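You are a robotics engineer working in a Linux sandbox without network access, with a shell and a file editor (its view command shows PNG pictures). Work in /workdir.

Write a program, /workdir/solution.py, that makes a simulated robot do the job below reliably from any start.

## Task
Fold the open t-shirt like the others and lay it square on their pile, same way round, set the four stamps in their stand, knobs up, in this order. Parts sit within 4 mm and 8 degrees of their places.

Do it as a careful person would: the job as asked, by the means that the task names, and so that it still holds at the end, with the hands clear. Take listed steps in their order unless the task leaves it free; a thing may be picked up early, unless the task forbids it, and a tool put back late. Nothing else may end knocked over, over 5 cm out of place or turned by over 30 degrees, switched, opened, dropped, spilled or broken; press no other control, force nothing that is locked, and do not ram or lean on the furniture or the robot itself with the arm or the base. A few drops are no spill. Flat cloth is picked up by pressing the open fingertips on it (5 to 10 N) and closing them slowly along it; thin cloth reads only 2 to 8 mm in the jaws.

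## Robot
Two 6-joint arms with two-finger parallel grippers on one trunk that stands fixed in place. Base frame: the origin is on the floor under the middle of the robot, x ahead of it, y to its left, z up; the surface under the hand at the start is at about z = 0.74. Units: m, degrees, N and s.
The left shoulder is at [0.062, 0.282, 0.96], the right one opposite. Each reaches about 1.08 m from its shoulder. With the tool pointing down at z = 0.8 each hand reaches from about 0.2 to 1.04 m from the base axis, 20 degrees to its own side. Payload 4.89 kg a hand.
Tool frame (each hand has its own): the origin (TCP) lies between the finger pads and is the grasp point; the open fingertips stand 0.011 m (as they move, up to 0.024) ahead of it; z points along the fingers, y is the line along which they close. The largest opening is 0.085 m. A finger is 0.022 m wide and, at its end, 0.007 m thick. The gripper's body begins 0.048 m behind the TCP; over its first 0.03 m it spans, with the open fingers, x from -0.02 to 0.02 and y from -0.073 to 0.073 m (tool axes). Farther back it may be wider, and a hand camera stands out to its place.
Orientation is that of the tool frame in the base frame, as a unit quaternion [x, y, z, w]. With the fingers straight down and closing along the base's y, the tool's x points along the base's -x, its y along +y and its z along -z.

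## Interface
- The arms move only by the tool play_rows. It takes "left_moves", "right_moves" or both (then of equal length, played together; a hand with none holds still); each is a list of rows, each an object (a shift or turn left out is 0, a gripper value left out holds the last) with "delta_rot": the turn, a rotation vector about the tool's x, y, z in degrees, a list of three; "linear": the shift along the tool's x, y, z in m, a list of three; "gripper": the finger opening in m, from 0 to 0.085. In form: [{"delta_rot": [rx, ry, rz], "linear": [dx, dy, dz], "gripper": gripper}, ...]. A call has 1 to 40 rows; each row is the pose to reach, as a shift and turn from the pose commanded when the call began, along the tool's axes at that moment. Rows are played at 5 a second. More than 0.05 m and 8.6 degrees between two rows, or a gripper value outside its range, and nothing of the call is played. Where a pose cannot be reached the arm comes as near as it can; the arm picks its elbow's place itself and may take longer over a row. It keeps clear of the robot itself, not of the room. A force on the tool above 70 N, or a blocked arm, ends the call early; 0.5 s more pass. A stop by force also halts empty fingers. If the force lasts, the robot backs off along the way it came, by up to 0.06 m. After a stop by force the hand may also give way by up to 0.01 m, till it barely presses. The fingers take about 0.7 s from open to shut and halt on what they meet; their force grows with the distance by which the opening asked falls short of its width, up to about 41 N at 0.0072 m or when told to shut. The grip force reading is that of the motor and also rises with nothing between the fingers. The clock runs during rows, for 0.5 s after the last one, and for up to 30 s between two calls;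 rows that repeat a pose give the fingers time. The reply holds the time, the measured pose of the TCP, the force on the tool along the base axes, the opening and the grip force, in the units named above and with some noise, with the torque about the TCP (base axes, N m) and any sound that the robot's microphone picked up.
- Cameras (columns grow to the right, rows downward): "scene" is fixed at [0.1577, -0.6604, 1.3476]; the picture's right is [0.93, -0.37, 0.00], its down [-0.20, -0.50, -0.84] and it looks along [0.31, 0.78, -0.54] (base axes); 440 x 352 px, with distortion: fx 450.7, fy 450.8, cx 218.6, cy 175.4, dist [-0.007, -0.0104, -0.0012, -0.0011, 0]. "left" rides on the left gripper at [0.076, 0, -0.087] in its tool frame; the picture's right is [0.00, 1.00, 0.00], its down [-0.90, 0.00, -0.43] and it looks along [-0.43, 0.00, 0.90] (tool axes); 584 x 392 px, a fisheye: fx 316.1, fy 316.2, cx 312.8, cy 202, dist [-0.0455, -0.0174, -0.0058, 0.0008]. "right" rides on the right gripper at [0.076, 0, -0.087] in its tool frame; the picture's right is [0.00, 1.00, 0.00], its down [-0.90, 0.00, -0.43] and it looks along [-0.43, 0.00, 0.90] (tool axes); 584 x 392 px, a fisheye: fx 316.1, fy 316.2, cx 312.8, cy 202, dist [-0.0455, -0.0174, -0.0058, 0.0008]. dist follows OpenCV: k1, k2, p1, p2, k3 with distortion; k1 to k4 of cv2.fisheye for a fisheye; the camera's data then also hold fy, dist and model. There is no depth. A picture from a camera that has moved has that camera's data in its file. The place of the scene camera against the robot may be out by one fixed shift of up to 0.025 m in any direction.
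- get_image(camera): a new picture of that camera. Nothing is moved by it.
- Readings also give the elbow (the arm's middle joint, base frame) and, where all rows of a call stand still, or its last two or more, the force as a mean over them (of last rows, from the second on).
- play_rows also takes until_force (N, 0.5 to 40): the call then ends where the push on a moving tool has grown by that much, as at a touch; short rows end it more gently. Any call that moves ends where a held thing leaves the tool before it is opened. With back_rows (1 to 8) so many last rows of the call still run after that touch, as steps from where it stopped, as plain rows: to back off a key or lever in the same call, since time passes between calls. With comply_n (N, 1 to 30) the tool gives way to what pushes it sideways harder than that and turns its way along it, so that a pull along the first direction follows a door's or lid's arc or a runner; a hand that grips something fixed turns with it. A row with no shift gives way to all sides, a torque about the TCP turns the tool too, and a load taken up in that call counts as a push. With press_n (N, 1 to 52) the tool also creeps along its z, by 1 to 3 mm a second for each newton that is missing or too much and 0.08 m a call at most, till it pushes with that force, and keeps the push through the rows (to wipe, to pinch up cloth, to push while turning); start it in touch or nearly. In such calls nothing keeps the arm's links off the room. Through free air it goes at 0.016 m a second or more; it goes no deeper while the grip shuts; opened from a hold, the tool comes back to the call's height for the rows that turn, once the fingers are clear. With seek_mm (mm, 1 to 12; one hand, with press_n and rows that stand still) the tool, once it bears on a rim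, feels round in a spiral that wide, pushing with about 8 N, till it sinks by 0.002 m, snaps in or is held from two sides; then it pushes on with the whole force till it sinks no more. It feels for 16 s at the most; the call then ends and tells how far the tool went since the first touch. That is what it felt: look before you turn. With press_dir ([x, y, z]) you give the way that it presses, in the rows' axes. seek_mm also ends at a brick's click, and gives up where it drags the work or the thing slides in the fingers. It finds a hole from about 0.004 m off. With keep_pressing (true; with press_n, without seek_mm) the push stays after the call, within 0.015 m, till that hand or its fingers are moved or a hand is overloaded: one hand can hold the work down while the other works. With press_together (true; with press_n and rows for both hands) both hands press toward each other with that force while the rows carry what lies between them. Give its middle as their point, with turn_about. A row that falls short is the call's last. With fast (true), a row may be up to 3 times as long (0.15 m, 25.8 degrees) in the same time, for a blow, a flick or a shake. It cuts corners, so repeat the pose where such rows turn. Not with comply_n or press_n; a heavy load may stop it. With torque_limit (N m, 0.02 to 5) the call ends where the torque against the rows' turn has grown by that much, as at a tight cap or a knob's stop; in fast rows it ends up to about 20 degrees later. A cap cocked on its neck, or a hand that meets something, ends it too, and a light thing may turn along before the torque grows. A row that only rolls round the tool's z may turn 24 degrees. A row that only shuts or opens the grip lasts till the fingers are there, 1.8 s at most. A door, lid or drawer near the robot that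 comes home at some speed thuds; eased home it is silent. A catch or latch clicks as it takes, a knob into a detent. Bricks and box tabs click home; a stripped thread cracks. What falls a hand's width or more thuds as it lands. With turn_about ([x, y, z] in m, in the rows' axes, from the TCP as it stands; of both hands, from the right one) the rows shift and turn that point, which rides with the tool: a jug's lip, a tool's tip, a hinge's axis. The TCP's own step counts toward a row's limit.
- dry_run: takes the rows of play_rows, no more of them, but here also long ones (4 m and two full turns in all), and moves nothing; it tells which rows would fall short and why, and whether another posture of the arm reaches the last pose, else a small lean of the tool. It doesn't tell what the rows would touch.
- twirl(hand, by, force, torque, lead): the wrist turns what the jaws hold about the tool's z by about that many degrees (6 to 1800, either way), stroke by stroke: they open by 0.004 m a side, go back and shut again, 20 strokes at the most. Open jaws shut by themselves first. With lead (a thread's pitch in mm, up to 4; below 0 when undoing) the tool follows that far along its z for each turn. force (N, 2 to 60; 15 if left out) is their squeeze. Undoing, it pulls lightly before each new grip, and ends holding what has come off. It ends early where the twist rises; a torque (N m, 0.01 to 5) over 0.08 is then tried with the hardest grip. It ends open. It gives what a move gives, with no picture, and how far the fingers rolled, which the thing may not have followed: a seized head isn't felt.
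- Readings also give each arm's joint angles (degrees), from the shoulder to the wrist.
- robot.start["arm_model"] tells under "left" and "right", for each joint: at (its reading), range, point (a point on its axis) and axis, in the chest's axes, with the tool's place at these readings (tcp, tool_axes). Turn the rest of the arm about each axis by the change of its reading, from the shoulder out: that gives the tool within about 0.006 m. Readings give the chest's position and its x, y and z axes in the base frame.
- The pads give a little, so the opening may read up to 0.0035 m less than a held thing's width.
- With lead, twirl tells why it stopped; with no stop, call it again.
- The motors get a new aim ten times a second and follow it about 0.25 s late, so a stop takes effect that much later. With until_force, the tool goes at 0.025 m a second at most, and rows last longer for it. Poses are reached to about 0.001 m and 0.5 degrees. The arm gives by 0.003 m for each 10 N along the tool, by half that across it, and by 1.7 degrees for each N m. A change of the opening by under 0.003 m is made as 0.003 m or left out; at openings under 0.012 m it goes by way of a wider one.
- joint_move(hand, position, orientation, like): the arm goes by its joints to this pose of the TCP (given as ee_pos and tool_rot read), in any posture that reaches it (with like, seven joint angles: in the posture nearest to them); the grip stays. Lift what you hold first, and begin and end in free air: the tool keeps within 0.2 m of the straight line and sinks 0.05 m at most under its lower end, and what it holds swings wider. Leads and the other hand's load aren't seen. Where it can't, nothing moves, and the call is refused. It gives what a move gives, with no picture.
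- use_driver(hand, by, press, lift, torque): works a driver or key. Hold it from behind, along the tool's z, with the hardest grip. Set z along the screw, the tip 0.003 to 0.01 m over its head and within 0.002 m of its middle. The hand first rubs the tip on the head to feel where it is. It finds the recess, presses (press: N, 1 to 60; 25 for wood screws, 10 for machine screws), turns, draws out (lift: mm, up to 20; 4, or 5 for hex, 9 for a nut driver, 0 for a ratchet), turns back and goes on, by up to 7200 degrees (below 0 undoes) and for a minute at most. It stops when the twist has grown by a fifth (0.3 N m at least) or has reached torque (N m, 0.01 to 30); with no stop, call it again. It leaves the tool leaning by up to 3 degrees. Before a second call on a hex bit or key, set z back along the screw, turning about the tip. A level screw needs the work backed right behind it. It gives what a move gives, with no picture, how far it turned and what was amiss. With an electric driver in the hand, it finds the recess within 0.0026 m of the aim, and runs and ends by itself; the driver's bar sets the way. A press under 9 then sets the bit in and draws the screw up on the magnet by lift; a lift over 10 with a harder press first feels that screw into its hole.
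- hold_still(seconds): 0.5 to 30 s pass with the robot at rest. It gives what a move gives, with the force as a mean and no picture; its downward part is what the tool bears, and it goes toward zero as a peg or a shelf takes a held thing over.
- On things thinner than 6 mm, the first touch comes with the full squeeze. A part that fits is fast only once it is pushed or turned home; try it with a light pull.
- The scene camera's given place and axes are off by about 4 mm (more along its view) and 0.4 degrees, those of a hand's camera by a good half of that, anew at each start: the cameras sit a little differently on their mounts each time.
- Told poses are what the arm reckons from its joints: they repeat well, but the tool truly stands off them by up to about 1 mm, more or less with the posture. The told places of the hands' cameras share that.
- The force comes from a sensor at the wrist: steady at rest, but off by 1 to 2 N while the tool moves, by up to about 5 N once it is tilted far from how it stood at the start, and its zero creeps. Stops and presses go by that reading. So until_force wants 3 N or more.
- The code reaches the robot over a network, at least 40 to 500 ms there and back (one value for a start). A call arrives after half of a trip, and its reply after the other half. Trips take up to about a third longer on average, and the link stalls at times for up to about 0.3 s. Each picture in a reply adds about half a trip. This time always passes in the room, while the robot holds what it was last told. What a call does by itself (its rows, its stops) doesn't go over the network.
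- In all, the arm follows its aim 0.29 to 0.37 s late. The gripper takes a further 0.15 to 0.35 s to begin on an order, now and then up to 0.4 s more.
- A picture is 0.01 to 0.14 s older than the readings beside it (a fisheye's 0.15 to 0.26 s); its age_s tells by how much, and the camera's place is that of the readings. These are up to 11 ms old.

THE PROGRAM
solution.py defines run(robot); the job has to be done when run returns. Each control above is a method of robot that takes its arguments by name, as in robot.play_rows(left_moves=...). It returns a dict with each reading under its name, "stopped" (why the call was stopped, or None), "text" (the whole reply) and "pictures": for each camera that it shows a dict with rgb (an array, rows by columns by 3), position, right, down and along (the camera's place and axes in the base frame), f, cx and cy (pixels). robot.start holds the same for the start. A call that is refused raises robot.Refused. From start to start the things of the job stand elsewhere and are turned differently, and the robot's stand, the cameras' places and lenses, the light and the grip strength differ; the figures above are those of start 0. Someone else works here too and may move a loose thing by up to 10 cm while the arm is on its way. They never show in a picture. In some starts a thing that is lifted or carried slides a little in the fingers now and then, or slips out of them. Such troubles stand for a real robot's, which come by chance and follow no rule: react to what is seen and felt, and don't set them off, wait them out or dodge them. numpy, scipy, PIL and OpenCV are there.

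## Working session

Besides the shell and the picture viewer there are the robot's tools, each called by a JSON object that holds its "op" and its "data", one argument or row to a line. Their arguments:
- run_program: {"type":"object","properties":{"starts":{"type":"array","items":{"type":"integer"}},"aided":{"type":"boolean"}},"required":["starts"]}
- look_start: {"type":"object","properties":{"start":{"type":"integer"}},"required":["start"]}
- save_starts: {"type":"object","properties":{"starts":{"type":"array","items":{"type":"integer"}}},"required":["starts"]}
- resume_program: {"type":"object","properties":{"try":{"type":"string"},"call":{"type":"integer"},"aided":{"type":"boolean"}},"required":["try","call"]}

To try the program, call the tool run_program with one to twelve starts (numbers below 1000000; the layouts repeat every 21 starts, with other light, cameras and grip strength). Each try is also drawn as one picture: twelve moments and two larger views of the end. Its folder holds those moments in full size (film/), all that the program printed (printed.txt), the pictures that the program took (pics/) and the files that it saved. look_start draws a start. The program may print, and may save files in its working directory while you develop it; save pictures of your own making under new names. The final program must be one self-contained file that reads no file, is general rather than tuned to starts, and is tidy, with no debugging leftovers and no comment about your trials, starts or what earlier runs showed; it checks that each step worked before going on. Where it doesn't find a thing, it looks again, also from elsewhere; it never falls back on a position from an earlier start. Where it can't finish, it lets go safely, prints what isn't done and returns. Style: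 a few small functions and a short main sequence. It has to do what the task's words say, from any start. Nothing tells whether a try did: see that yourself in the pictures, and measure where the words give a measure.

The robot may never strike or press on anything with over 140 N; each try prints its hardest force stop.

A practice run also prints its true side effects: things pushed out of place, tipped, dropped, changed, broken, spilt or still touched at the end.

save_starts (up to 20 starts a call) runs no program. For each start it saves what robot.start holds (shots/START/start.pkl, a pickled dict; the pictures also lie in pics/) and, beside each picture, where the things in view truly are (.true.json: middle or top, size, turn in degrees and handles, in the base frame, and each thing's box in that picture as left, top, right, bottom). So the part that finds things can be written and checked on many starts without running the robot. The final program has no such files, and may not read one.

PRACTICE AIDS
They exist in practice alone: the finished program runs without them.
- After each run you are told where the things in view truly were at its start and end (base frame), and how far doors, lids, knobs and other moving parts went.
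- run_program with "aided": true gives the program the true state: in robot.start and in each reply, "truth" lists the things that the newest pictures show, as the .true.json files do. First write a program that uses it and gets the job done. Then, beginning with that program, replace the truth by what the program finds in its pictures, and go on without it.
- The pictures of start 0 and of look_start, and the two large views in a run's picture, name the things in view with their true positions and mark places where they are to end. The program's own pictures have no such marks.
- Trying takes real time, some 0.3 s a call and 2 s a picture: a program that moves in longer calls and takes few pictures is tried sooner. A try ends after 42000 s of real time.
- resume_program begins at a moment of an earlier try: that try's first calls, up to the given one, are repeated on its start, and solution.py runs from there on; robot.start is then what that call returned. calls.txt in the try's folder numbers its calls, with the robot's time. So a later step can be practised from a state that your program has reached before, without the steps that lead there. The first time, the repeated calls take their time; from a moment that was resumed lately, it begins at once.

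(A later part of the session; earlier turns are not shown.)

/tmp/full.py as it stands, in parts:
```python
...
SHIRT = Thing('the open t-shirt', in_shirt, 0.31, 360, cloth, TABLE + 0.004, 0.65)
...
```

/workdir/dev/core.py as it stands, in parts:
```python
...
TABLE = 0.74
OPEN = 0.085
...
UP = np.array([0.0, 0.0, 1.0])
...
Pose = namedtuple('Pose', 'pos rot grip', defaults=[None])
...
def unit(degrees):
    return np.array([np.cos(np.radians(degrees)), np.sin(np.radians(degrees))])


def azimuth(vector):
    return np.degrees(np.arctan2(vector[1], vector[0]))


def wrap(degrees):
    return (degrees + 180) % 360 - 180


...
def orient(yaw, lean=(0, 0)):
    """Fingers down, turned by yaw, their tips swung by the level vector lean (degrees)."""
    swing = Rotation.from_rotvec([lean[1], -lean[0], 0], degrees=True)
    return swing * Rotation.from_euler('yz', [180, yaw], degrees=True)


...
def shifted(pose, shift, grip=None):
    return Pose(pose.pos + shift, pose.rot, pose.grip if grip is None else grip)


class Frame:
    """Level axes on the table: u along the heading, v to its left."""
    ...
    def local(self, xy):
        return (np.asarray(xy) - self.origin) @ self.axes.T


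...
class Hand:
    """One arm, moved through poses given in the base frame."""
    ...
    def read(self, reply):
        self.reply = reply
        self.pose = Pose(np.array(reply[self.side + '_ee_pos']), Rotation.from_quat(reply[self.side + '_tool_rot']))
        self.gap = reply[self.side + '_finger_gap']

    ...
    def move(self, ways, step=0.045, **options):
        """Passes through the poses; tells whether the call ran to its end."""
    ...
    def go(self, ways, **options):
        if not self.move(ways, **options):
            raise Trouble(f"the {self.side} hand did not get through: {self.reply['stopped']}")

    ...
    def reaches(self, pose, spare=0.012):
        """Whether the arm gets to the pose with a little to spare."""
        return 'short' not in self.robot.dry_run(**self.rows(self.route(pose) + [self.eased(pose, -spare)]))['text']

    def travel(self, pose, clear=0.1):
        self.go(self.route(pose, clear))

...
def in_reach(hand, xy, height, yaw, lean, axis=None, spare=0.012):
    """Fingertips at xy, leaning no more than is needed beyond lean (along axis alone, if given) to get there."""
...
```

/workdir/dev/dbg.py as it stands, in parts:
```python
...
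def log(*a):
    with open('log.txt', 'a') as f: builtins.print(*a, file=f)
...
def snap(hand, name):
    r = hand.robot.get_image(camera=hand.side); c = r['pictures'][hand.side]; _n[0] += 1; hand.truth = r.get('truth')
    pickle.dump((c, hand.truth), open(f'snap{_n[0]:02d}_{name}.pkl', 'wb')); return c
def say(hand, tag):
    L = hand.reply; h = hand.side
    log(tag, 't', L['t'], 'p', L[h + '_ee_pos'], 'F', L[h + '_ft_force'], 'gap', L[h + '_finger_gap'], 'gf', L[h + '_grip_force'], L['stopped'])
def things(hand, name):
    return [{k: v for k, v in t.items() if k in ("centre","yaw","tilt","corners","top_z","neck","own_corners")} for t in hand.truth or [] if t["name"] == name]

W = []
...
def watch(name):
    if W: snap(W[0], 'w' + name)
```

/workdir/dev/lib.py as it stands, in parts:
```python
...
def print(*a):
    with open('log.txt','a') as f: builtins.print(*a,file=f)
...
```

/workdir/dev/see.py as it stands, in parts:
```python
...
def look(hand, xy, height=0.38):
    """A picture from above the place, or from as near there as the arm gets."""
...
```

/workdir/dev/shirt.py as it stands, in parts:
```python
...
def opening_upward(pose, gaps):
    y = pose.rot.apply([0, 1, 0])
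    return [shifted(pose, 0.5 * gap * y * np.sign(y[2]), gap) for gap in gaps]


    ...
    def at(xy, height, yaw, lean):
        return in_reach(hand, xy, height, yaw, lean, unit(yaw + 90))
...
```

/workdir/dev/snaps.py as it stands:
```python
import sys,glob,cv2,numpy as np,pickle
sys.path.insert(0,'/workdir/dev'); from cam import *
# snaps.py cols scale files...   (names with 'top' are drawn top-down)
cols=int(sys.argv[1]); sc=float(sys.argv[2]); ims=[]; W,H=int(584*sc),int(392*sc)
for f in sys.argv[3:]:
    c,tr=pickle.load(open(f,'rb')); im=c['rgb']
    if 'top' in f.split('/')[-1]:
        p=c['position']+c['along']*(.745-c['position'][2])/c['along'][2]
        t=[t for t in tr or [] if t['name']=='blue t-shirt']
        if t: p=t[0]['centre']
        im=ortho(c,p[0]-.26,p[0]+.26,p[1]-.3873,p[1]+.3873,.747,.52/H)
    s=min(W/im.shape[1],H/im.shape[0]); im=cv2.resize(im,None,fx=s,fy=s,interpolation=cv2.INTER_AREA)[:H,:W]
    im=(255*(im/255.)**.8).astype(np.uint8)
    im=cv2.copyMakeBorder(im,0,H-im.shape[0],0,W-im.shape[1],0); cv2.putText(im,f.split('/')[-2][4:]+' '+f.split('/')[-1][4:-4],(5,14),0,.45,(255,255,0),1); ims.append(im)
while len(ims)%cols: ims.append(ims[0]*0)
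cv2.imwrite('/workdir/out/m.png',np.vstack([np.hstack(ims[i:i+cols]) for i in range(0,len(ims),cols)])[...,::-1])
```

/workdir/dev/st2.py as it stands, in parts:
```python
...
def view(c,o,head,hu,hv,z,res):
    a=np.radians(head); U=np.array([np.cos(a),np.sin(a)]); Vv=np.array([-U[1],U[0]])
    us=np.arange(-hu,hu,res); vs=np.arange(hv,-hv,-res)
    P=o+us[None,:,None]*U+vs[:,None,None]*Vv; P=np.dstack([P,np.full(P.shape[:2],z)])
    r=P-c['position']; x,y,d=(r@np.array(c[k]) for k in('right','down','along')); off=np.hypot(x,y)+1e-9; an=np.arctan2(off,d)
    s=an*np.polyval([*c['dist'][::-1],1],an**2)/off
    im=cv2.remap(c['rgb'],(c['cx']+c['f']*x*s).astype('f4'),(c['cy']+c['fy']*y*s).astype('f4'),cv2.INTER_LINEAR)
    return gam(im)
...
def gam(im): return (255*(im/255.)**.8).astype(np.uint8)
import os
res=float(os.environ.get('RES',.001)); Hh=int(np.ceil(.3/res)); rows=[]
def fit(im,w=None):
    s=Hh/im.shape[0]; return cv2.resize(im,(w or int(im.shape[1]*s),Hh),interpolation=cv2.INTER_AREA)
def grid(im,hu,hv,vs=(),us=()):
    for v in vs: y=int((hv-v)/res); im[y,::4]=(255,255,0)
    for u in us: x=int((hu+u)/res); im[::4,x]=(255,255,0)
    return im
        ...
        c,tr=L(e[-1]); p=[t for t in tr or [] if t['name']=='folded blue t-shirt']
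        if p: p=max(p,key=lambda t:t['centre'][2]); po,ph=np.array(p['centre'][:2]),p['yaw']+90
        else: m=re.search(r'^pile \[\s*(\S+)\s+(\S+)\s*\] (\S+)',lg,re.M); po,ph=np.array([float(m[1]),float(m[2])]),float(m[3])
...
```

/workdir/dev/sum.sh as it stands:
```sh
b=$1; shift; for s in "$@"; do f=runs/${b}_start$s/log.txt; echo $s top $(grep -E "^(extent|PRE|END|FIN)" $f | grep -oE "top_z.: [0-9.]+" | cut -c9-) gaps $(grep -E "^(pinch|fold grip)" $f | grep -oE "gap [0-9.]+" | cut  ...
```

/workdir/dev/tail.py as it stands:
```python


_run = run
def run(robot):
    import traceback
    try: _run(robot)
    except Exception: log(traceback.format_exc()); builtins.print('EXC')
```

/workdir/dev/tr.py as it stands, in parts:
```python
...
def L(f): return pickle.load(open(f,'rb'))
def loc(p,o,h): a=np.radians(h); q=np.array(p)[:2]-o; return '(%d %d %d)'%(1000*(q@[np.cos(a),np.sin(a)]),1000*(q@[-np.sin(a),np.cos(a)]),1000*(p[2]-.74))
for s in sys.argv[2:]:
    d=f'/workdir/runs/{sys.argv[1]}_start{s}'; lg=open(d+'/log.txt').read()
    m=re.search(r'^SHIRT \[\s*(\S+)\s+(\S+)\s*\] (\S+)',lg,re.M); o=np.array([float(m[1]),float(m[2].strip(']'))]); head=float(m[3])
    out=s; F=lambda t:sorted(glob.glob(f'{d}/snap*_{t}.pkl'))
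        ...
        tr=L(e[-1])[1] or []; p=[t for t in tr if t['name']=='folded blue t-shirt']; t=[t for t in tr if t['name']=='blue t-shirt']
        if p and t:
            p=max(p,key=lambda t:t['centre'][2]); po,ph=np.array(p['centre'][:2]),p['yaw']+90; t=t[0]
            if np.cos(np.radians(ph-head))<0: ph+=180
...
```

View /workdir/out/m.png

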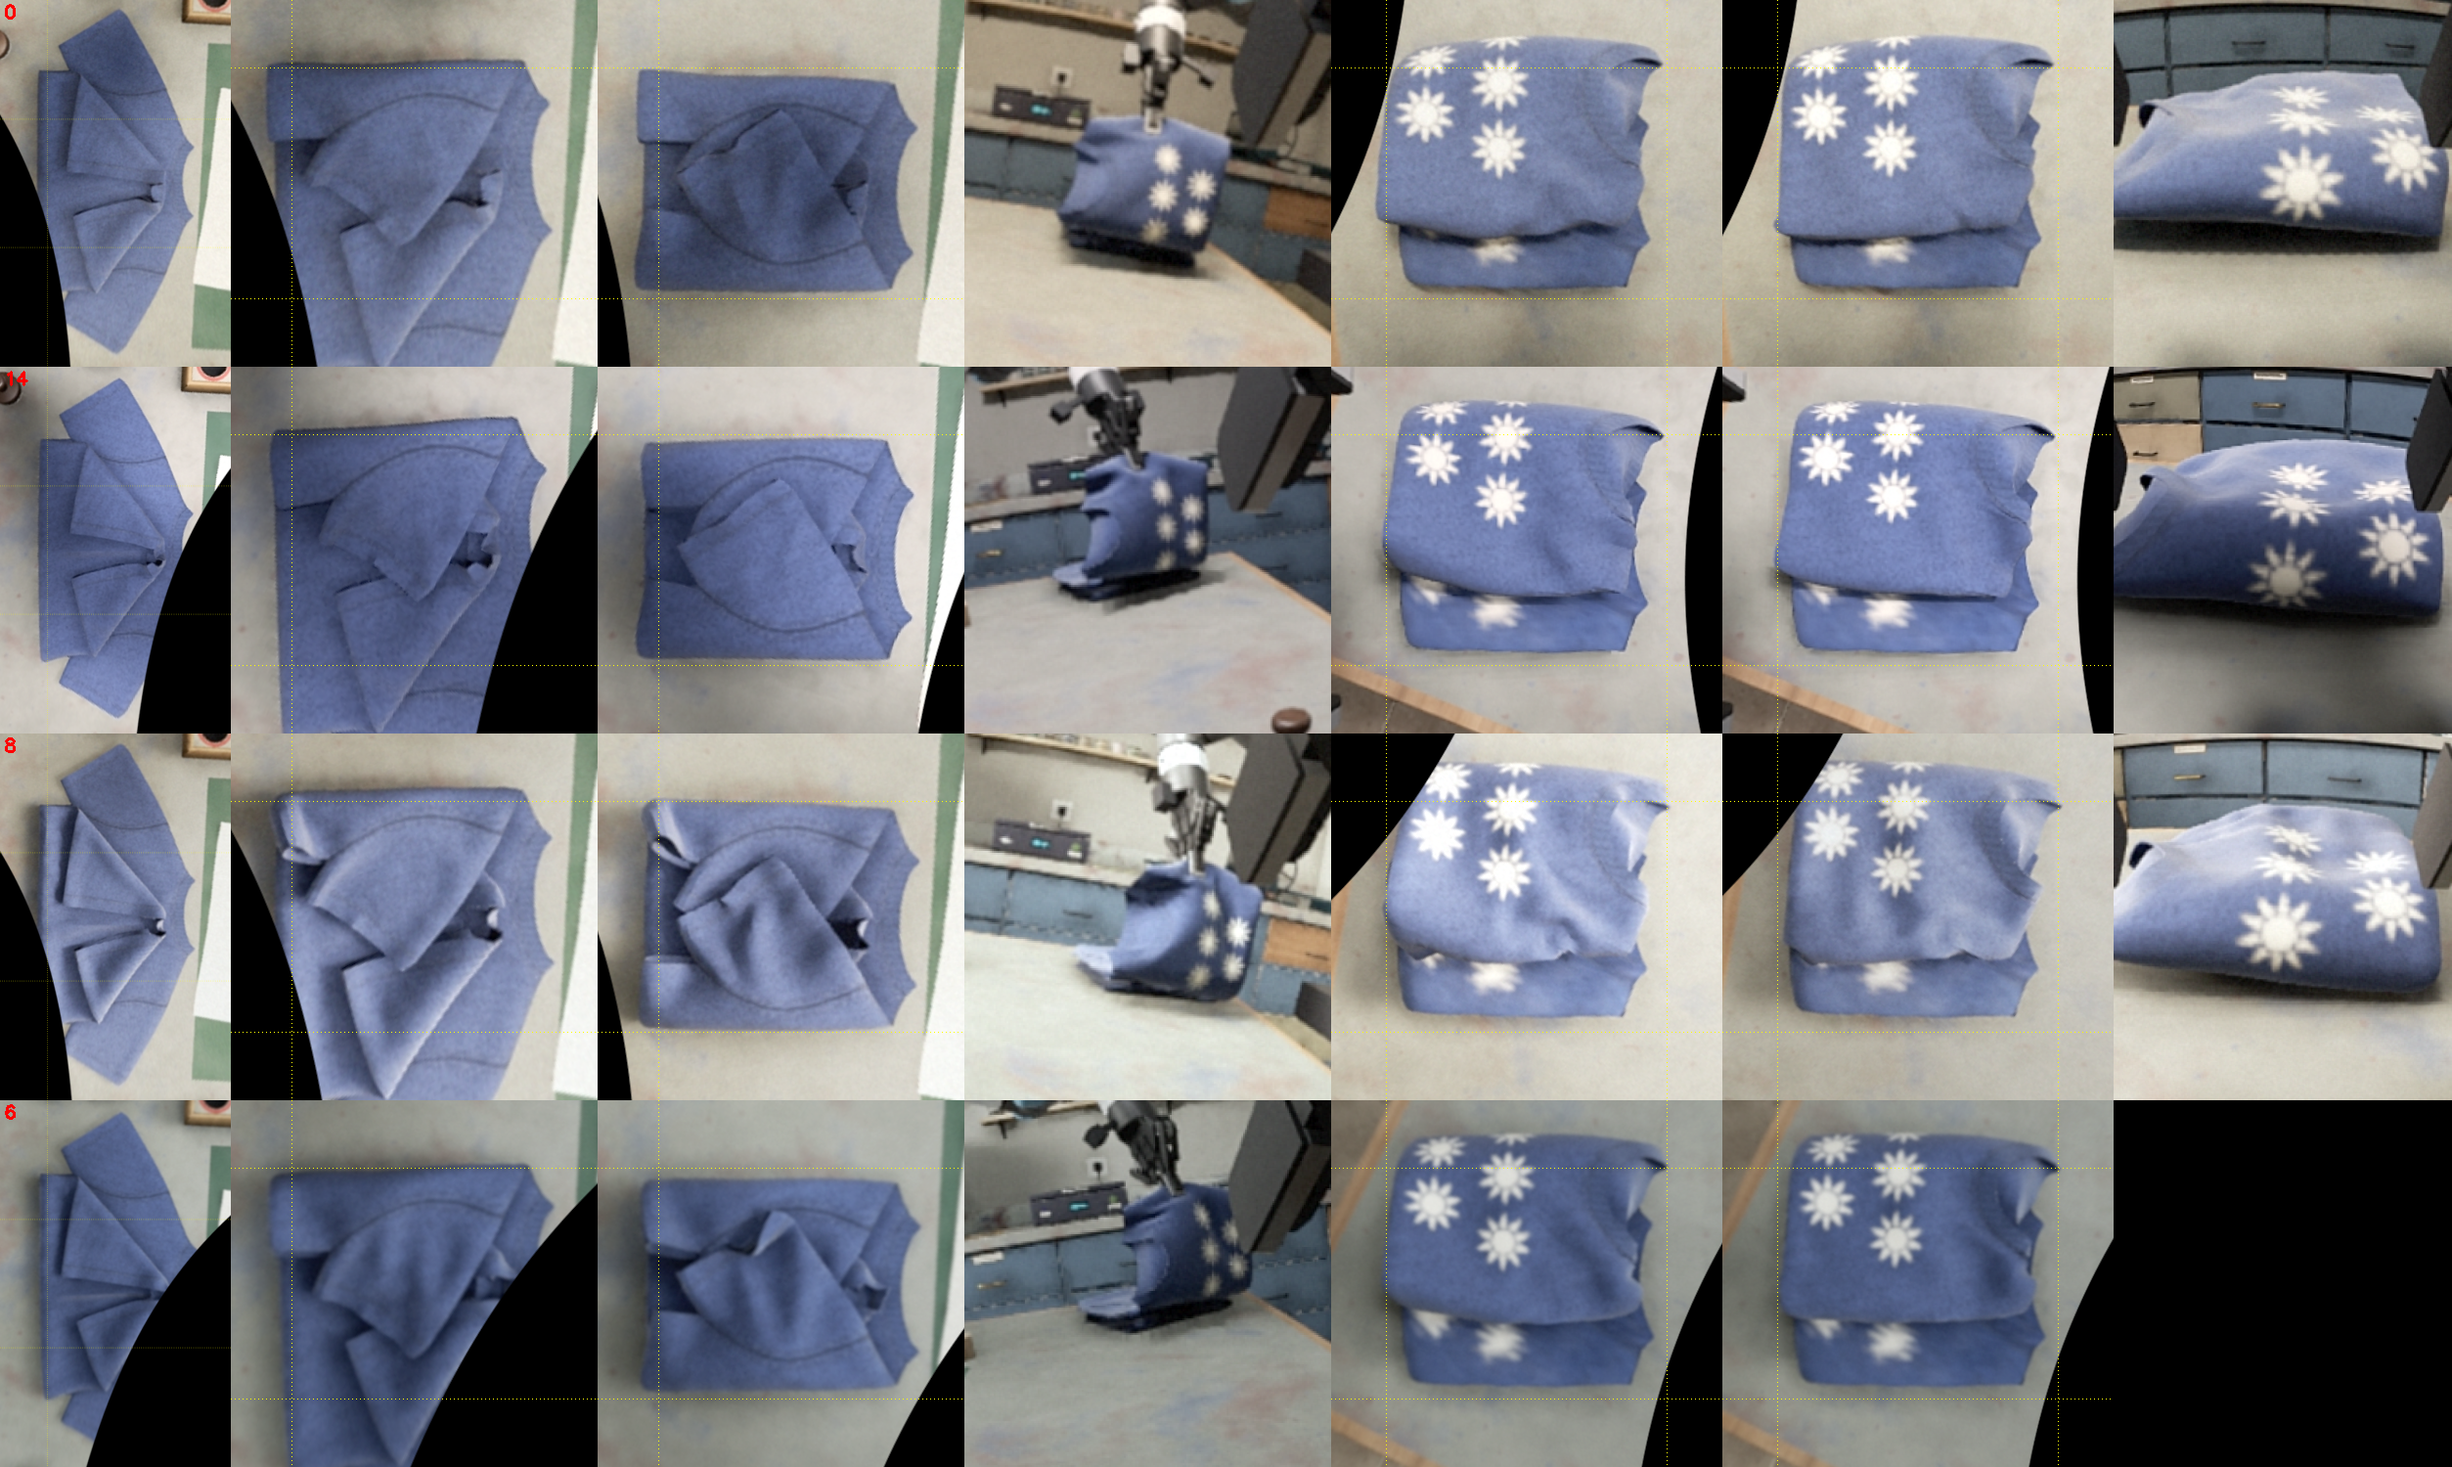

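```bash
cd /workdir; cat > dev/tug.py <<'EOF'


def inspect(hand, shirt, pile, tag):
    TAG[0] = tag
    look(hand, pile.origin); log(tag.upper(), things(hand, 'blue t-shirt'), things(hand, 'folded blue t-shirt'))
    side = np.sign(pile.local(shirt.origin)[1]) * unit(pile.heading + 90)
    pose = Pose(np.r_[pile.origin + .22 * side, .86], orient(azimuth(side) + 180, -35 * side), OPEN)
    if hand.reaches(pose):
        hand.travel(pose); snap(hand, 'side' + tag)


def pat(hand, pile, top, spots):
    yaw = min((pile.heading + 90, pile.heading + 270), key=lambda y: abs(wrap(y - azimuth(pile.origin - hand.base))))
    for i, uv in enumerate(spots):
        pose = in_reach(hand, pile.at(uv), top - TABLE + .055, yaw, np.zeros(2))._replace(grip=.06)
        if i == 0: hand.travel(pose)
        down = shifted(pose, -(.055 - V['ph']) * UP)
        hand.move([pose, shifted(down, .012 * UP), down, down]); say(hand, 'pat')
        hand.move([pose])


def tug(hand, edge, heading, top, T):
    inward = unit(heading)
    yaw = min((heading + 90, heading - 90), key=lambda y: abs(wrap(y - azimuth(edge - hand.base))))
    rot = in_reach(hand, edge - T['pull'] * inward, top - TABLE, yaw, T['tilt'] * inward, inward).rot
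    _, y, z = rot.as_matrix().T
    y = y * np.sign(y[:2] @ inward)

    def lower_tip_at(depth, height, opening):
        reach = np.sqrt(0.057 ** 2 - (opening / 2 - 0.007) ** 2) - 0.033
        return Pose(np.r_[edge + depth * inward, top + height + 0.007 * abs(y[2])] - reach * z + opening / 2 * y, rot, opening)

    start = lower_tip_at(-T['out'], T['h'], T['gop'])
    hand.travel(shifted(start, 0.04 * UP), clear=.13)
    hand.go([shifted(start, 0.01 * UP), start]); say(hand, 'tug down'); snap(hand, 'tdown'); watch('tdown')
    shutting = [lower_tip_at(-T['out'] + T['adv'] * share, T['h'] + T['glift'] * share, T['gop'] * (1 - share)) for share in np.arange(1, 7) / 6]
    hand.move(shutting + shutting[-1:] * 2); say(hand, 'tug grip'); snap(hand, 'tgrip'); watch('tgrip')
    held = hand.aim
    hand.move([shifted(held, np.r_[-share * T['pull'] * inward, up * T['lift']]) for share, up in ((0.1, .7), (.4, 1), (.8, .7), (1, 0))], step=.015)
    say(hand, 'tugged'); watch('tugged')
    opened = opening_upward(hand.aim, (0.012, 0.024, 0.04, 0.04))
    hand.move(opened + [shifted(opened[-1], np.r_[-0.05 * inward, 0.004])], step=0.02)


PAT = [(.065, -.06), (.065, 0), (.065, .06), (-.01, .06), (-.01, 0), (-.01, -.06)]
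V = dict(ph=.005)
T = dict(tilt=40, gop=.05, out=.008, h=.005, adv=.025, glift=.008, pull=.065, lift=.02, u=0, edge=.038)


def run(robot):
    hands = [Hand(robot, 'left'), Hand(robot, 'right')]
    hand, shirt, pile, top = hands[1], Frame((.4965, -.254), 3), Frame((.465, -.621), 172), .782
    log('SHIRT', shirt.origin, shirt.heading); log('pile', pile.origin, pile.heading)
    pose = Pose(np.r_[.72, -.42, .90], orient(-135, 55 * unit(-135)), OPEN)
    if hands[0].reaches(pose): hands[0].travel(pose); W[:] = [hands[0]]
    tug(hand, pile.at((T['u'], T['edge'])), pile.heading - 90, top, T)
    inspect(hand, shirt, pile, 'end')
EOF
bash dev/mk.sh core.py see.py shirt.py dbg.py tug.py tail.py; python3 - <<'EOF'
import numpy as np
h=np.radians(172); print('v axis',[-np.sin(h),np.cos(h)], 'inward', np.cos(np.radians(82)),np.sin(np.radians(82)))
EOF
cat dev/t6.py | head -40
```

```text
v axis [np.float64(-0.13917310096006533), np.float64(-0.9902680687415704)] inward 0.13917310096006547 0.9902680687415704
# offline smoke test of the shirt code against a stub robot that replays one picture
import pickle,os,sys,json
D='/tmp/x_start'+(sys.argv+['3'])[1]; os.makedirs(D,exist_ok=True); os.chdir(D); open('log.txt','w')
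exec(open('/workdir/solution.py').read())
class Stub:
    def __init__(s):
        s.start=pickle.load(open('/workdir/shots/3/start.pkl','rb')); s.r=dict(s.start); s.r['stopped']=None; s.r['t']=0
    def play_rows(s,**k):
        for h in ('left','right'):
            if h+'_moves' in k:
                row=k[h+'_moves'][-1]; R=Rotation.from_quat(s.r[h+'_tool_rot'])
                s.r[h+'_ee_pos']=list(np.array(s.r[h+'_ee_pos'])+R.apply(row['linear'])); s.r[h+'_tool_rot']=list((R*Rotation.from_rotvec(row['delta_rot'],degrees=True)).as_quat()); s.r[h+'_finger_gap']=.004
        return dict(s.r)
    def dry_run(s,**k): return {'text':'ok'}
    def get_image(s,camera):
        if s.r[camera+'_ee_pos'][1]>.52: c=pickle.load(open('/workdir/runs/007_start17/snap01_pile.pkl','rb'))[0]
        else: c=s.start['pictures']['left']
        return {'pictures':{camera:c},'truth':[dict(name='folded blue t-shirt',centre=[.78,.65,.77],yaw=80)]}
run(Stub()); print(open('log.txt').read()[-2500:])
```

{"op": "resume_program", "data": {
  "try": "024_start0",
  "call": 98,
  "aided": true
}}

```text
start 0: the program ran to its end; ended at 130 s after 16 calls; force stops 0; side effects: none; picture: runs/025_start0/film.png
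truly, at the start (base frame, m): blue t-shirt middle [0.506, -0.25, 0.742], its own corners (two of the hem, then the upper outer ends) [[0.283, -0.428, 0.742], [0.266, -0.096, 0.742], [0.608, 0.008, 0.743], [0.634, -0.496, 0.743]], the middle of its top edge [0.709, -0.239, 0.742], 100% lying open; round stamp middle [0.33, 0.109, 0.763], turned 72.0 degrees; round stamp middle [0.319, 0.242, 0.763], turned 2.0 degrees; round stamp middle [0.407, -0.052, 0.763], turned -17.0 degrees; round stamp middle [0.457, 0.216, 0.763], turned 17.0 degrees; stamp stand middle [0.565, 0.15, 0.749], turned -90.0 degrees; kit case middle [0.855, 0.11, 0.757], turned 90.0 degrees; napkin middle [0.88, -0.26, 0.741], its own corners [[1.044, -0.128, 0.741], [0.748, -0.097, 0.742], [0.722, -0.392, 0.741], [1.008, -0.422, 0.741]], 99% lying open; hexagonal resist block middle [0.75, -0.545, 0.758], turned 107.0 degrees
truly, at the end (base frame, m): blue t-shirt middle [0.45, -0.617, 0.797], its own corners (two of the hem, then the upper outer ends) [[0.424, -0.551, 0.792], [0.404, -0.644, 0.791], [0.459, -0.601, 0.794], [0.468, -0.658, 0.782]], the middle of its top edge [0.561, -0.631, 0.783], 28% lying open; round stamp middle [0.33, 0.109, 0.763], turned 72.0 degrees; round stamp middle [0.319, 0.242, 0.763], turned 2.0 degrees; round stamp middle [0.407, -0.052, 0.763], turned -17.0 degrees; round stamp middle [0.457, 0.216, 0.763], turned 17.0 degrees; folded blue t-shirt middle [0.465, -0.621, 0.771], turned -98.0 degrees; kit case middle [0.855, 0.11, 0.757], turned 90.0 degrees; stamp stand middle [0.565, 0.15, 0.749], turned -90.0 degrees; folded blue t-shirt middle [0.464, -0.624, 0.75], turned -100.0 degrees; hexagonal resist block middle [0.75, -0.545, 0.758], turned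 107.0 degrees; blue indigo pot middle [0.825, -0.545, 0.766], turned 90.0 degrees; square resist block middle [0.788, -0.625, 0.758], turned 107.0 degrees; napkin middle [0.88, -0.26, 0.741], its own corners [[1.044, -0.128, 0.741], [0.748, -0.097, 0.742], [0.722, -0.392, 0.741], [1.008, -0.422, 0.741]], 99% lying open; red madder pot middle [0.863, -0.625, 0.766], turned 90.0 degrees; triangular resist block middle [0.893, -0.547, 0.758], turned 107.0 degrees
```

```bash
cd /workdir; cat > dev/tv.py <<'EOF'
# tv.py rundir : all snaps of a tug run, the top views drawn in the pile frame
import sys,glob,cv2,numpy as np,pickle,re
sys.argv=[sys.argv[0]]+sys.argv[1:]
src=open('/workdir/dev/st2.py').read().split('for s in sys.argv')[0]; exec(src)
ims=[]
for d in sys.argv[1:]:
  lg=open(d+'/log.txt').read(); m=re.search(r'^SHIRT \[\s*(\S+)\s+(\S+)\s*\] (\S+)',lg,re.M); head=float(m[3])
  for f in sorted(glob.glob(d+'/snap*.pkl')):
    c,tr=L(f); n=f.split('_')[-1][:-4]
    if os.environ.get('ONLY') and n not in os.environ['ONLY'].split(','): continue
    if n in('end','fin','pre','mid'):
        p=max([t for t in tr if t['name']=='folded blue t-shirt'],key=lambda t:t['centre'][2]); po,ph=np.array(p['centre'][:2]),p['yaw']+90
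        if np.cos(np.radians(ph-head))<0: ph+=180
        im=grid(view(c,po,ph,.16,.15,.797,res),.16,.15,(-.0945,.0945),(-.1145,.1145))
    elif n[0]=='w' or n.startswith('side'): im=gam(c['rgb'][::-1,::-1][40:300,140:420])
    else: im=gam(c['rgb'][100:392,156:468])
    im=cv2.resize(im,(int(.32/res),Hh),interpolation=cv2.INTER_CUBIC); cv2.putText(im,d[-12:]+' '+n,(4,16),0,.5,(255,0,0),1); ims.append(im)
cols=int(os.environ.get('COLS',4))
while len(ims)%cols: ims.append(ims[0]*0)
cv2.imwrite('/workdir/out/m.png',np.vstack([np.hstack(ims[i:i+cols]) for i in range(0,len(ims),cols)])[...,::-1])
EOF
RES=.0008 python3 dev/tv.py runs/025_start0; python3 dev/tr.py 025 0; cut -c1-200 runs/025_start0/log.txt
```

```text
0
SHIRT [ 0.4965 -0.254 ] 3
pile [ 0.465 -0.621] 172
tug down t 115.6 p [0.4596, -0.6607, 0.8239] F [-0.8, 0.9, -0.3] gap 0.05 gf 0.0 None
tug grip t 118.4 p [0.4603, -0.6569, 0.8178] F [-0.9, 0.4, 0.4] gap 0.0053 gf 33.4 None
tugged t 120.7 p [0.4513, -0.7214, 0.8169] F [-0.8, 1.3, -0.1] gap 0.0053 gf 33.2 None
END [{'centre': [0.45, -0.617, 0.797], 'corners': [[0.532, -0.726, 0.785], [0.575, -0.541, 0.786], [0.378, -0.503, 0.8], [0.349, -0.694, 0.811]], 'top_z': 0.834, 'own_corners': [[0.424, -0.551, 0.792]Traceback (most recent call last):
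  File "/workdir/dev/tv.py", line 12, in <module>
    p=max([t for t in tr if t['name']=='folded blue t-shirt'],key=lambda t:t['centre'][2]); po,ph=np.array(p['centre'][:2]),p['yaw']+90
ValueError: max() iterable argument is empty
```

View /workdir/out/m.png

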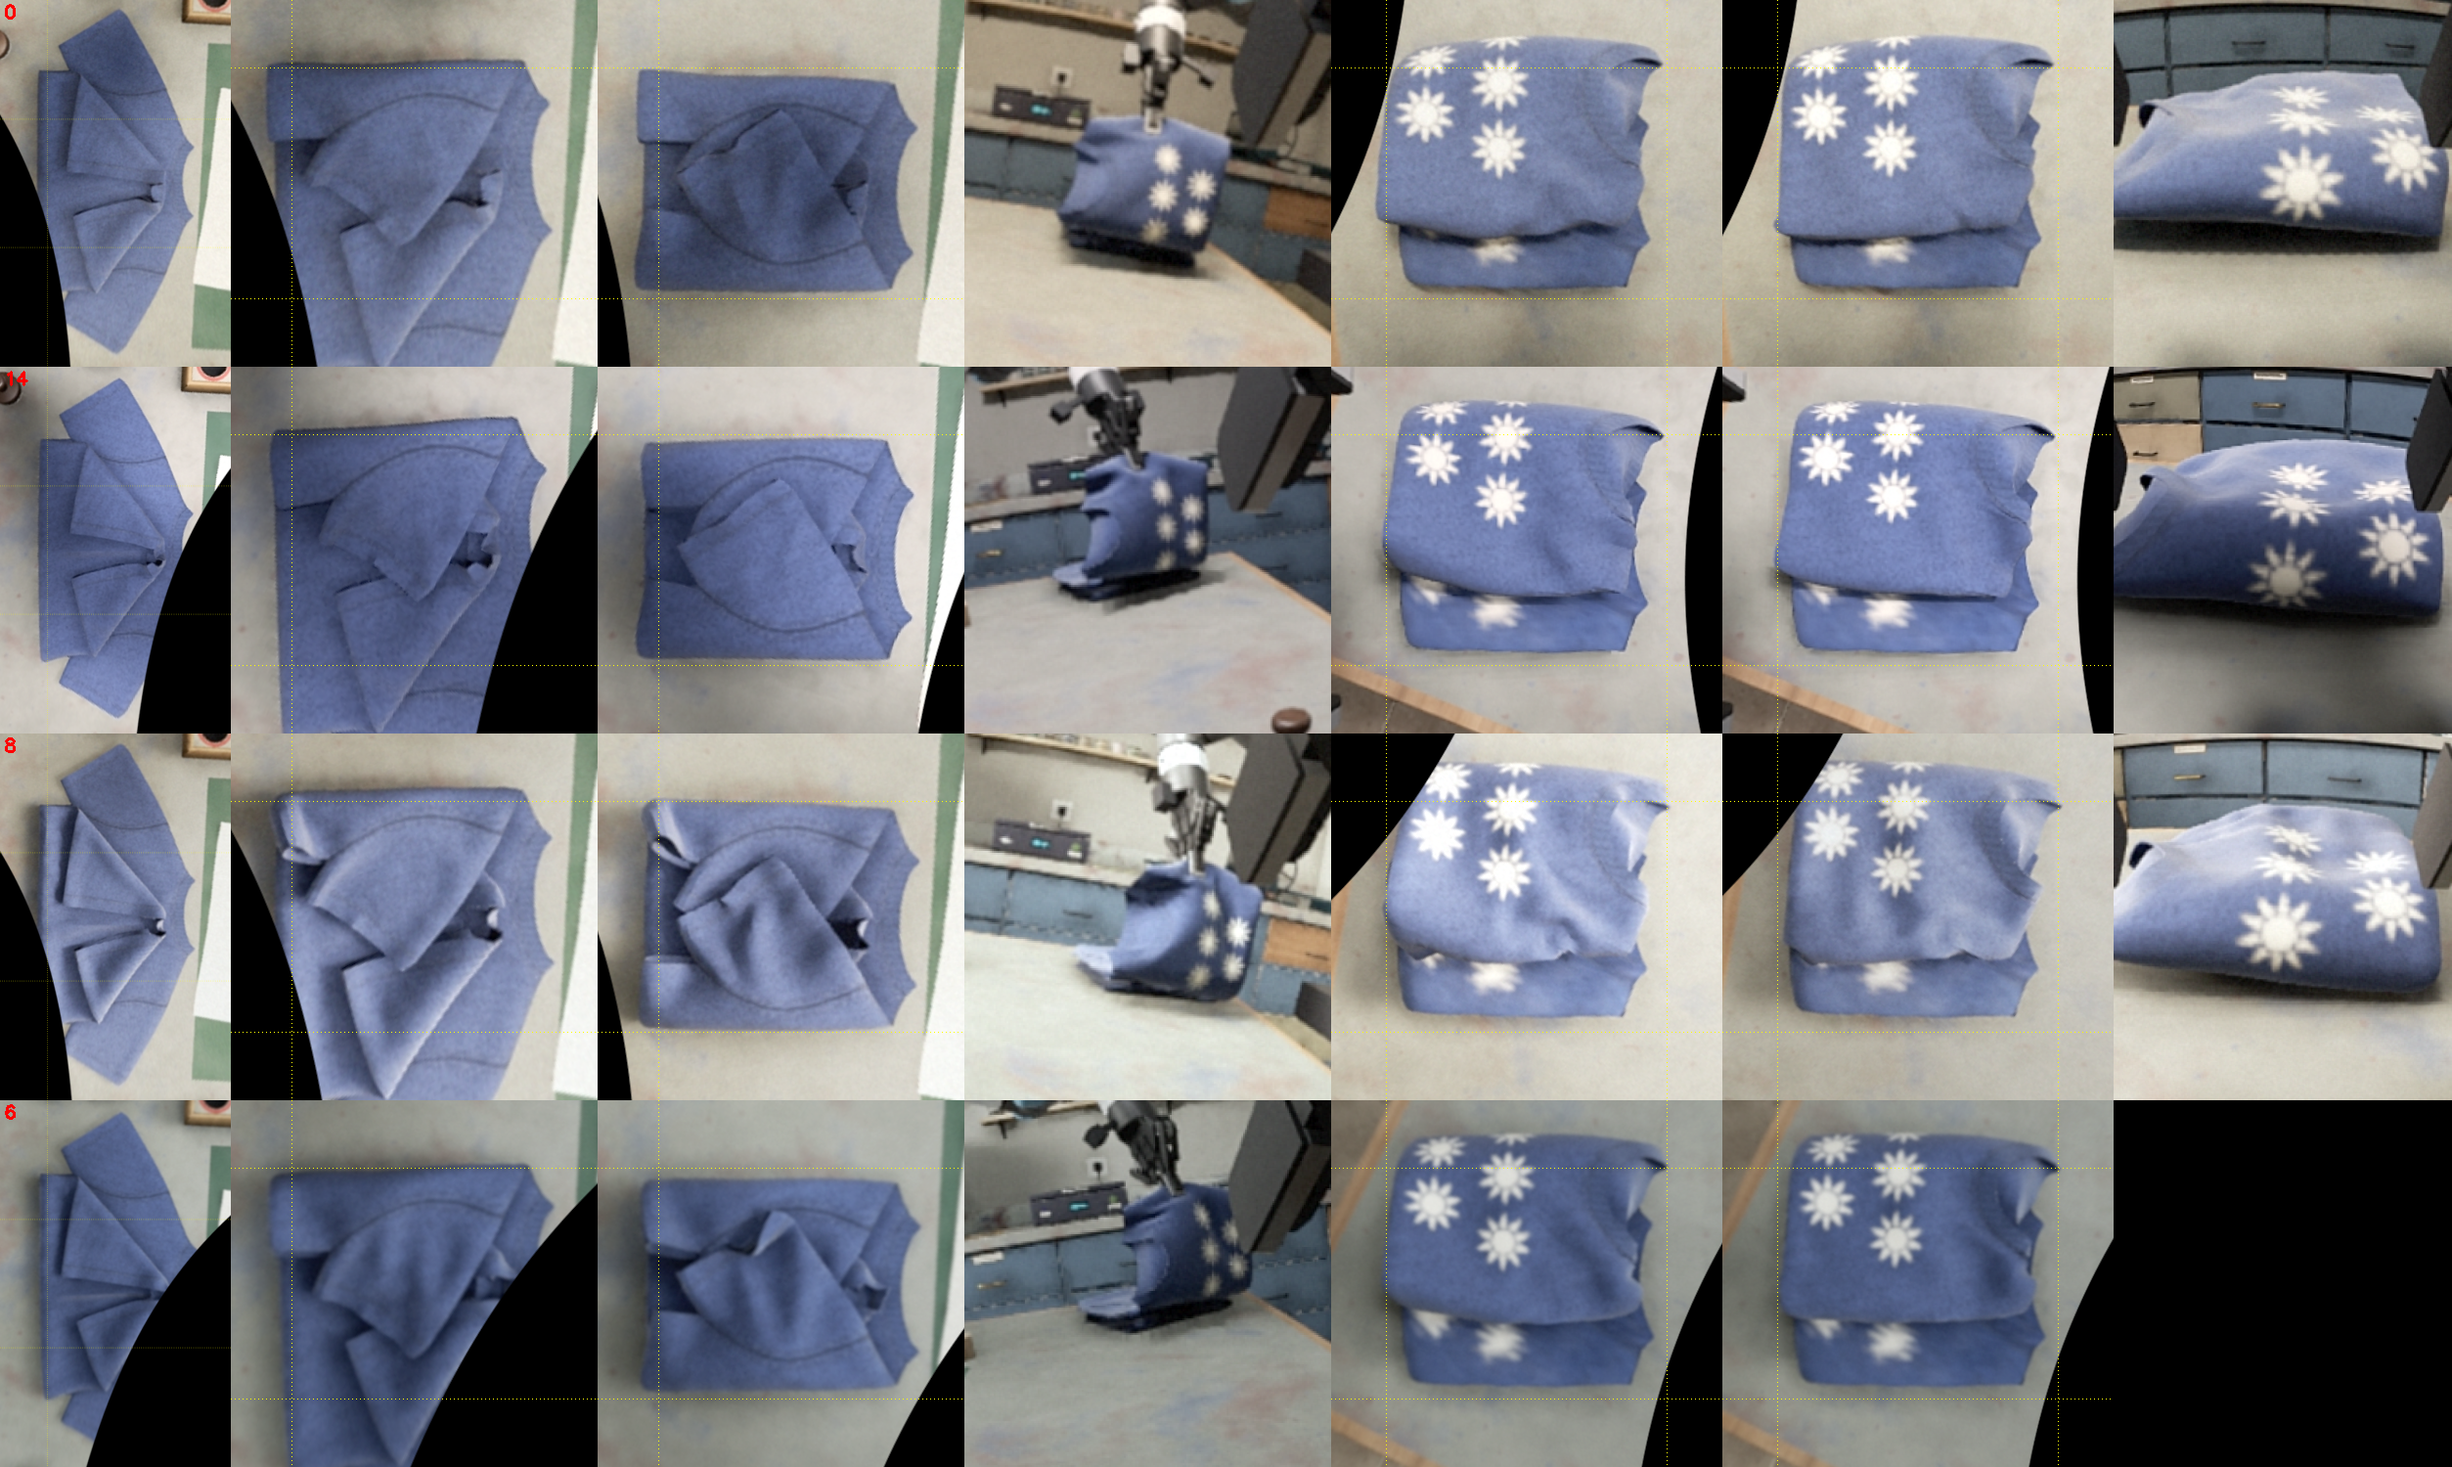

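```bash
cd /workdir; python3 - <<'EOF'
s=open('dev/tv.py').read()
s=s.replace("""p=max([t for t in tr if t['name']=='folded blue t-shirt'],key=lambda t:t['centre'][2]); po,ph=np.array(p['centre'][:2]),p['yaw']+90""","""po,ph=truepile(d,tr)""")
s=s.replace("ims=[]\n","""ims=[]
exec(open('/workdir/dev/tp.py').read())
""",1)
open('dev/tv.py','w').write(s)
open('dev/tp.py','w').write('''
def truepile(d,tr):
    import glob,re
    get=lambda tr:[t for t in tr or [] if t['name']=='folded blue t-shirt' and t['centre'][2]>.76]
    p=get(tr)
    for f in sorted(glob.glob(d+'/snap*.pkl'))[::-1]:
        if p: break
        p=get(L(f)[1])
    if p: return np.array(p[0]['centre'][:2]),p[0]['yaw']+90
    m=re.search(r'^pile \\[\\s*(\\S+)\\s+(\\S+)\\s*\\] (\\S+)',open(d+'/log.txt').read(),re.M); return np.array([float(m[1]),float(m[2])]),float(m[3])
''')
s=open('dev/tr.py').read()
s=s.replace("for s in sys.argv[2:]:","exec(open('/workdir/dev/tp.py').read())\nfor s in sys.argv[2:]:")
s=s.replace("if p and t:","if t:").replace("p=max(p,key=lambda t:t['centre'][2]); po,ph=np.array(p['centre'][:2]),p['yaw']+90; t=t[0]","po,ph=truepile(d,tr); t=t[0]")
open('dev/tr.py','w').write(s)
s=open('dev/st2.py').read()
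i=s.index("        if p: p=max("); j=s.index("        if np.cos(np.radians(ph-head))")
s=s[:i]+"        po,ph=truepile(d,tr)\n"+s[j:]
s=s.replace("import os\n","import os\nexec(open('/workdir/dev/tp.py').read())\n")
open('dev/st2.py','w').write(s)
EOF
RES=.0007 python3 dev/tv.py runs/025_start0; python3 dev/tr.py 025 0
```

```text
0
    END c (-15 1 57) neck (96 3 43) box (80 -94 45)(97 94 46)(-102 104 60)(-104 -88 71) tip (8 -36 42) top 94
```

View /workdir/out/m.png

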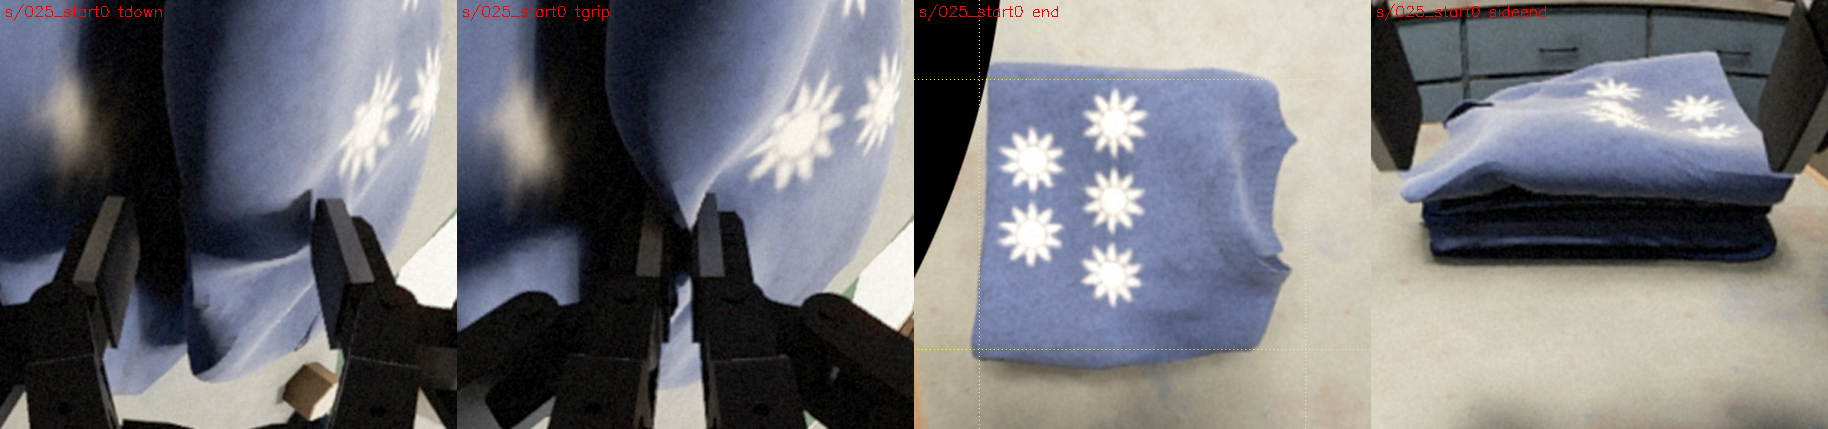

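```bash
cd /workdir; python3 dev/tr.py 024 1 2 5 9 11 17 18 | grep -E "END|cuffs" | cut -c1-150; python3 dev/snaps.py 4 .75 $(for s in 0 14 8 6 3 1 2 5 9 11 17 18; do ls runs/024_start$s/snap*_roll.pkl | head -1; done); grep -h -E "^(pinch|fold grip)" runs/02[34]_start*/log.txt | wc -l; bash dev/sum.sh 024 0 14 8 6 3 1 2 5 9 11 17 18; bash dev/sum.sh 023 $(ls -d runs/023_* | sed 's/.*start//')
```

```text
1 cuffs (108 -58 31)(111 -14 38) neck (198 -6 2) box (-14 -93 10)(190 -96 7)(202 64 7)(-13 67 7) top 44
    END c (-4 28 47) neck (88 17 46) box (-107 -85 66)(84 -63 43)(60 209 5)(-31 154 3) tip (51 214 7) top 80
2 cuffs (98 11 21)(105 24 37) neck (201 -1 2) box (-78 -59 6)(201 -73 3)(196 87 9)(-64 92 6) top 41
    END c (0 65 40) neck (92 82 43) box (102 -5 52)(45 273 7)(-117 129 26)(-90 -43 48) tip (53 264 8) top 83
5 cuffs (104 -20 30)(108 8 43) neck (201 -6 2) box (-11 -92 18)(195 -96 6)(200 76 4)(-11 79 21) top 43
    END c (-3 62 43) neck (66 59 43) box (65 -48 43)(72 239 7)(-6 243 6)(-107 -39 66) tip (48 267 7) top 81
9 cuffs (99 -39 26)(107 34 24) neck (202 4 2) box (-12 -94 17)(191 -97 3)(196 94 7)(-12 94 15) top 62
    END c (8 55 43) neck (73 59 43) box (-99 -46 50)(71 -48 51)(118 217 9)(63 212 16) tip (115 209 1) top 77
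11 cuffs (99 -27 27)(109 51 30) neck (202 -3 2) box (-12 -82 23)(195 -90 10)(196 87 5)(-11 98 15) top 51
    END c (-8 13 56) neck (96 11 44) box (84 -49 59)(111 87 37)(-93 104 51)(-104 -53 53) tip (12 -54 43) top 86
17 cuffs (102 -34 20)(110 57 33) neck (199 0 2) box (-14 -73 13)(193 -86 10)(193 92 5)(-14 94 22) top 43
    END c (-8 11 56) neck (104 31 43) box (83 -71 62)(111 99 40)(-98 87 44)(-105 -58 56) tip (16 -67 44) top 85
18 cuffs (97 -37 22)(119 34 45) neck (201 -3 2) box (-13 -78 7)(195 -83 5)(197 86 9)(-9 94 11) top 59
    END c (-11 3 55) neck (90 18 44) box (-110 -78 51)(73 -75 60)(107 82 47)(-99 90 57) tip (16 -53 43) top 82
113
0 top 0.836 0.817 gaps 0032 0035 0032 0088 bad 0
14 top 0.842 0.817 gaps 0035 0035 0035 0089 bad 0
8 top 0.835 0.82 gaps 0036 004 0036 0076 bad 0
6 top 0.839 0.815 gaps 0031 0037 0037 0077 bad 0
3 top 0.837 0.818 gaps 0036 004 0036 0088 bad 0
1 top 0.829 0.82 gaps 0035 0035 0 0024 0092 bad 0
2 top 0.829 0.823 gaps 0017 0017 002 0 005 0023 0069 bad 0
5 top 0.83 0.821 gaps 0036 0032 0029 008 bad 0
9 top 0.823 0.817 gaps 004 0053 0021 0067 bad 0
11 top 0.843 0.826 gaps 0041 0041 0017 0031 0099 bad 0
17 top 0.834 0.825 gaps 0039 0012 0037 0028 0092 bad 0
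18 top 0.835 0.822 gaps 0034 0019 0027 0137 bad 0
0 top 0.797 0.83 0.82 gaps 0032 0024 0035 0035 008 bad 0
1 top 0.781 0.808 0.841 0.839 gaps 0035 0035 0019 0035 0051 bad 0
11 top 0.78 0.827 0.814 gaps 0037 0027 0041 0044 0095 bad 0
14 top 0.748 0.793 0.824 0.818 gaps 0041 0041 0041 0097 bad 0
17 top 0.796 0.833 0.817 gaps 0028 0039 0028 0037 0071 bad 0
18 top 0.781 0.8 0.823 0.815 gaps 0034 0049 0034 0053 0034 0072 bad 0
2 top 0.748 0.806 0.826 0.82 gaps 004 0036 0036 0059 bad 0
3 top 0.748 0.795 0.83 0.821 gaps 0036 0036 0036 0101 bad 0
5 top 0.776 0.799 0.866 0.82 gaps 0036 0055 0036 0025 0047 0108 bad 0
6 top 0.772 0.793 0.845 0.821 gaps 0037 0056 0037 0 0031 004 0084 bad 0
8 top 0.748 0.793 0.827 0.818 gaps 004 004 0036 0104 bad 0
9 top 0.748 0.799 0.827 0.817 gaps 0036 004 0036 0076 bad 0
```

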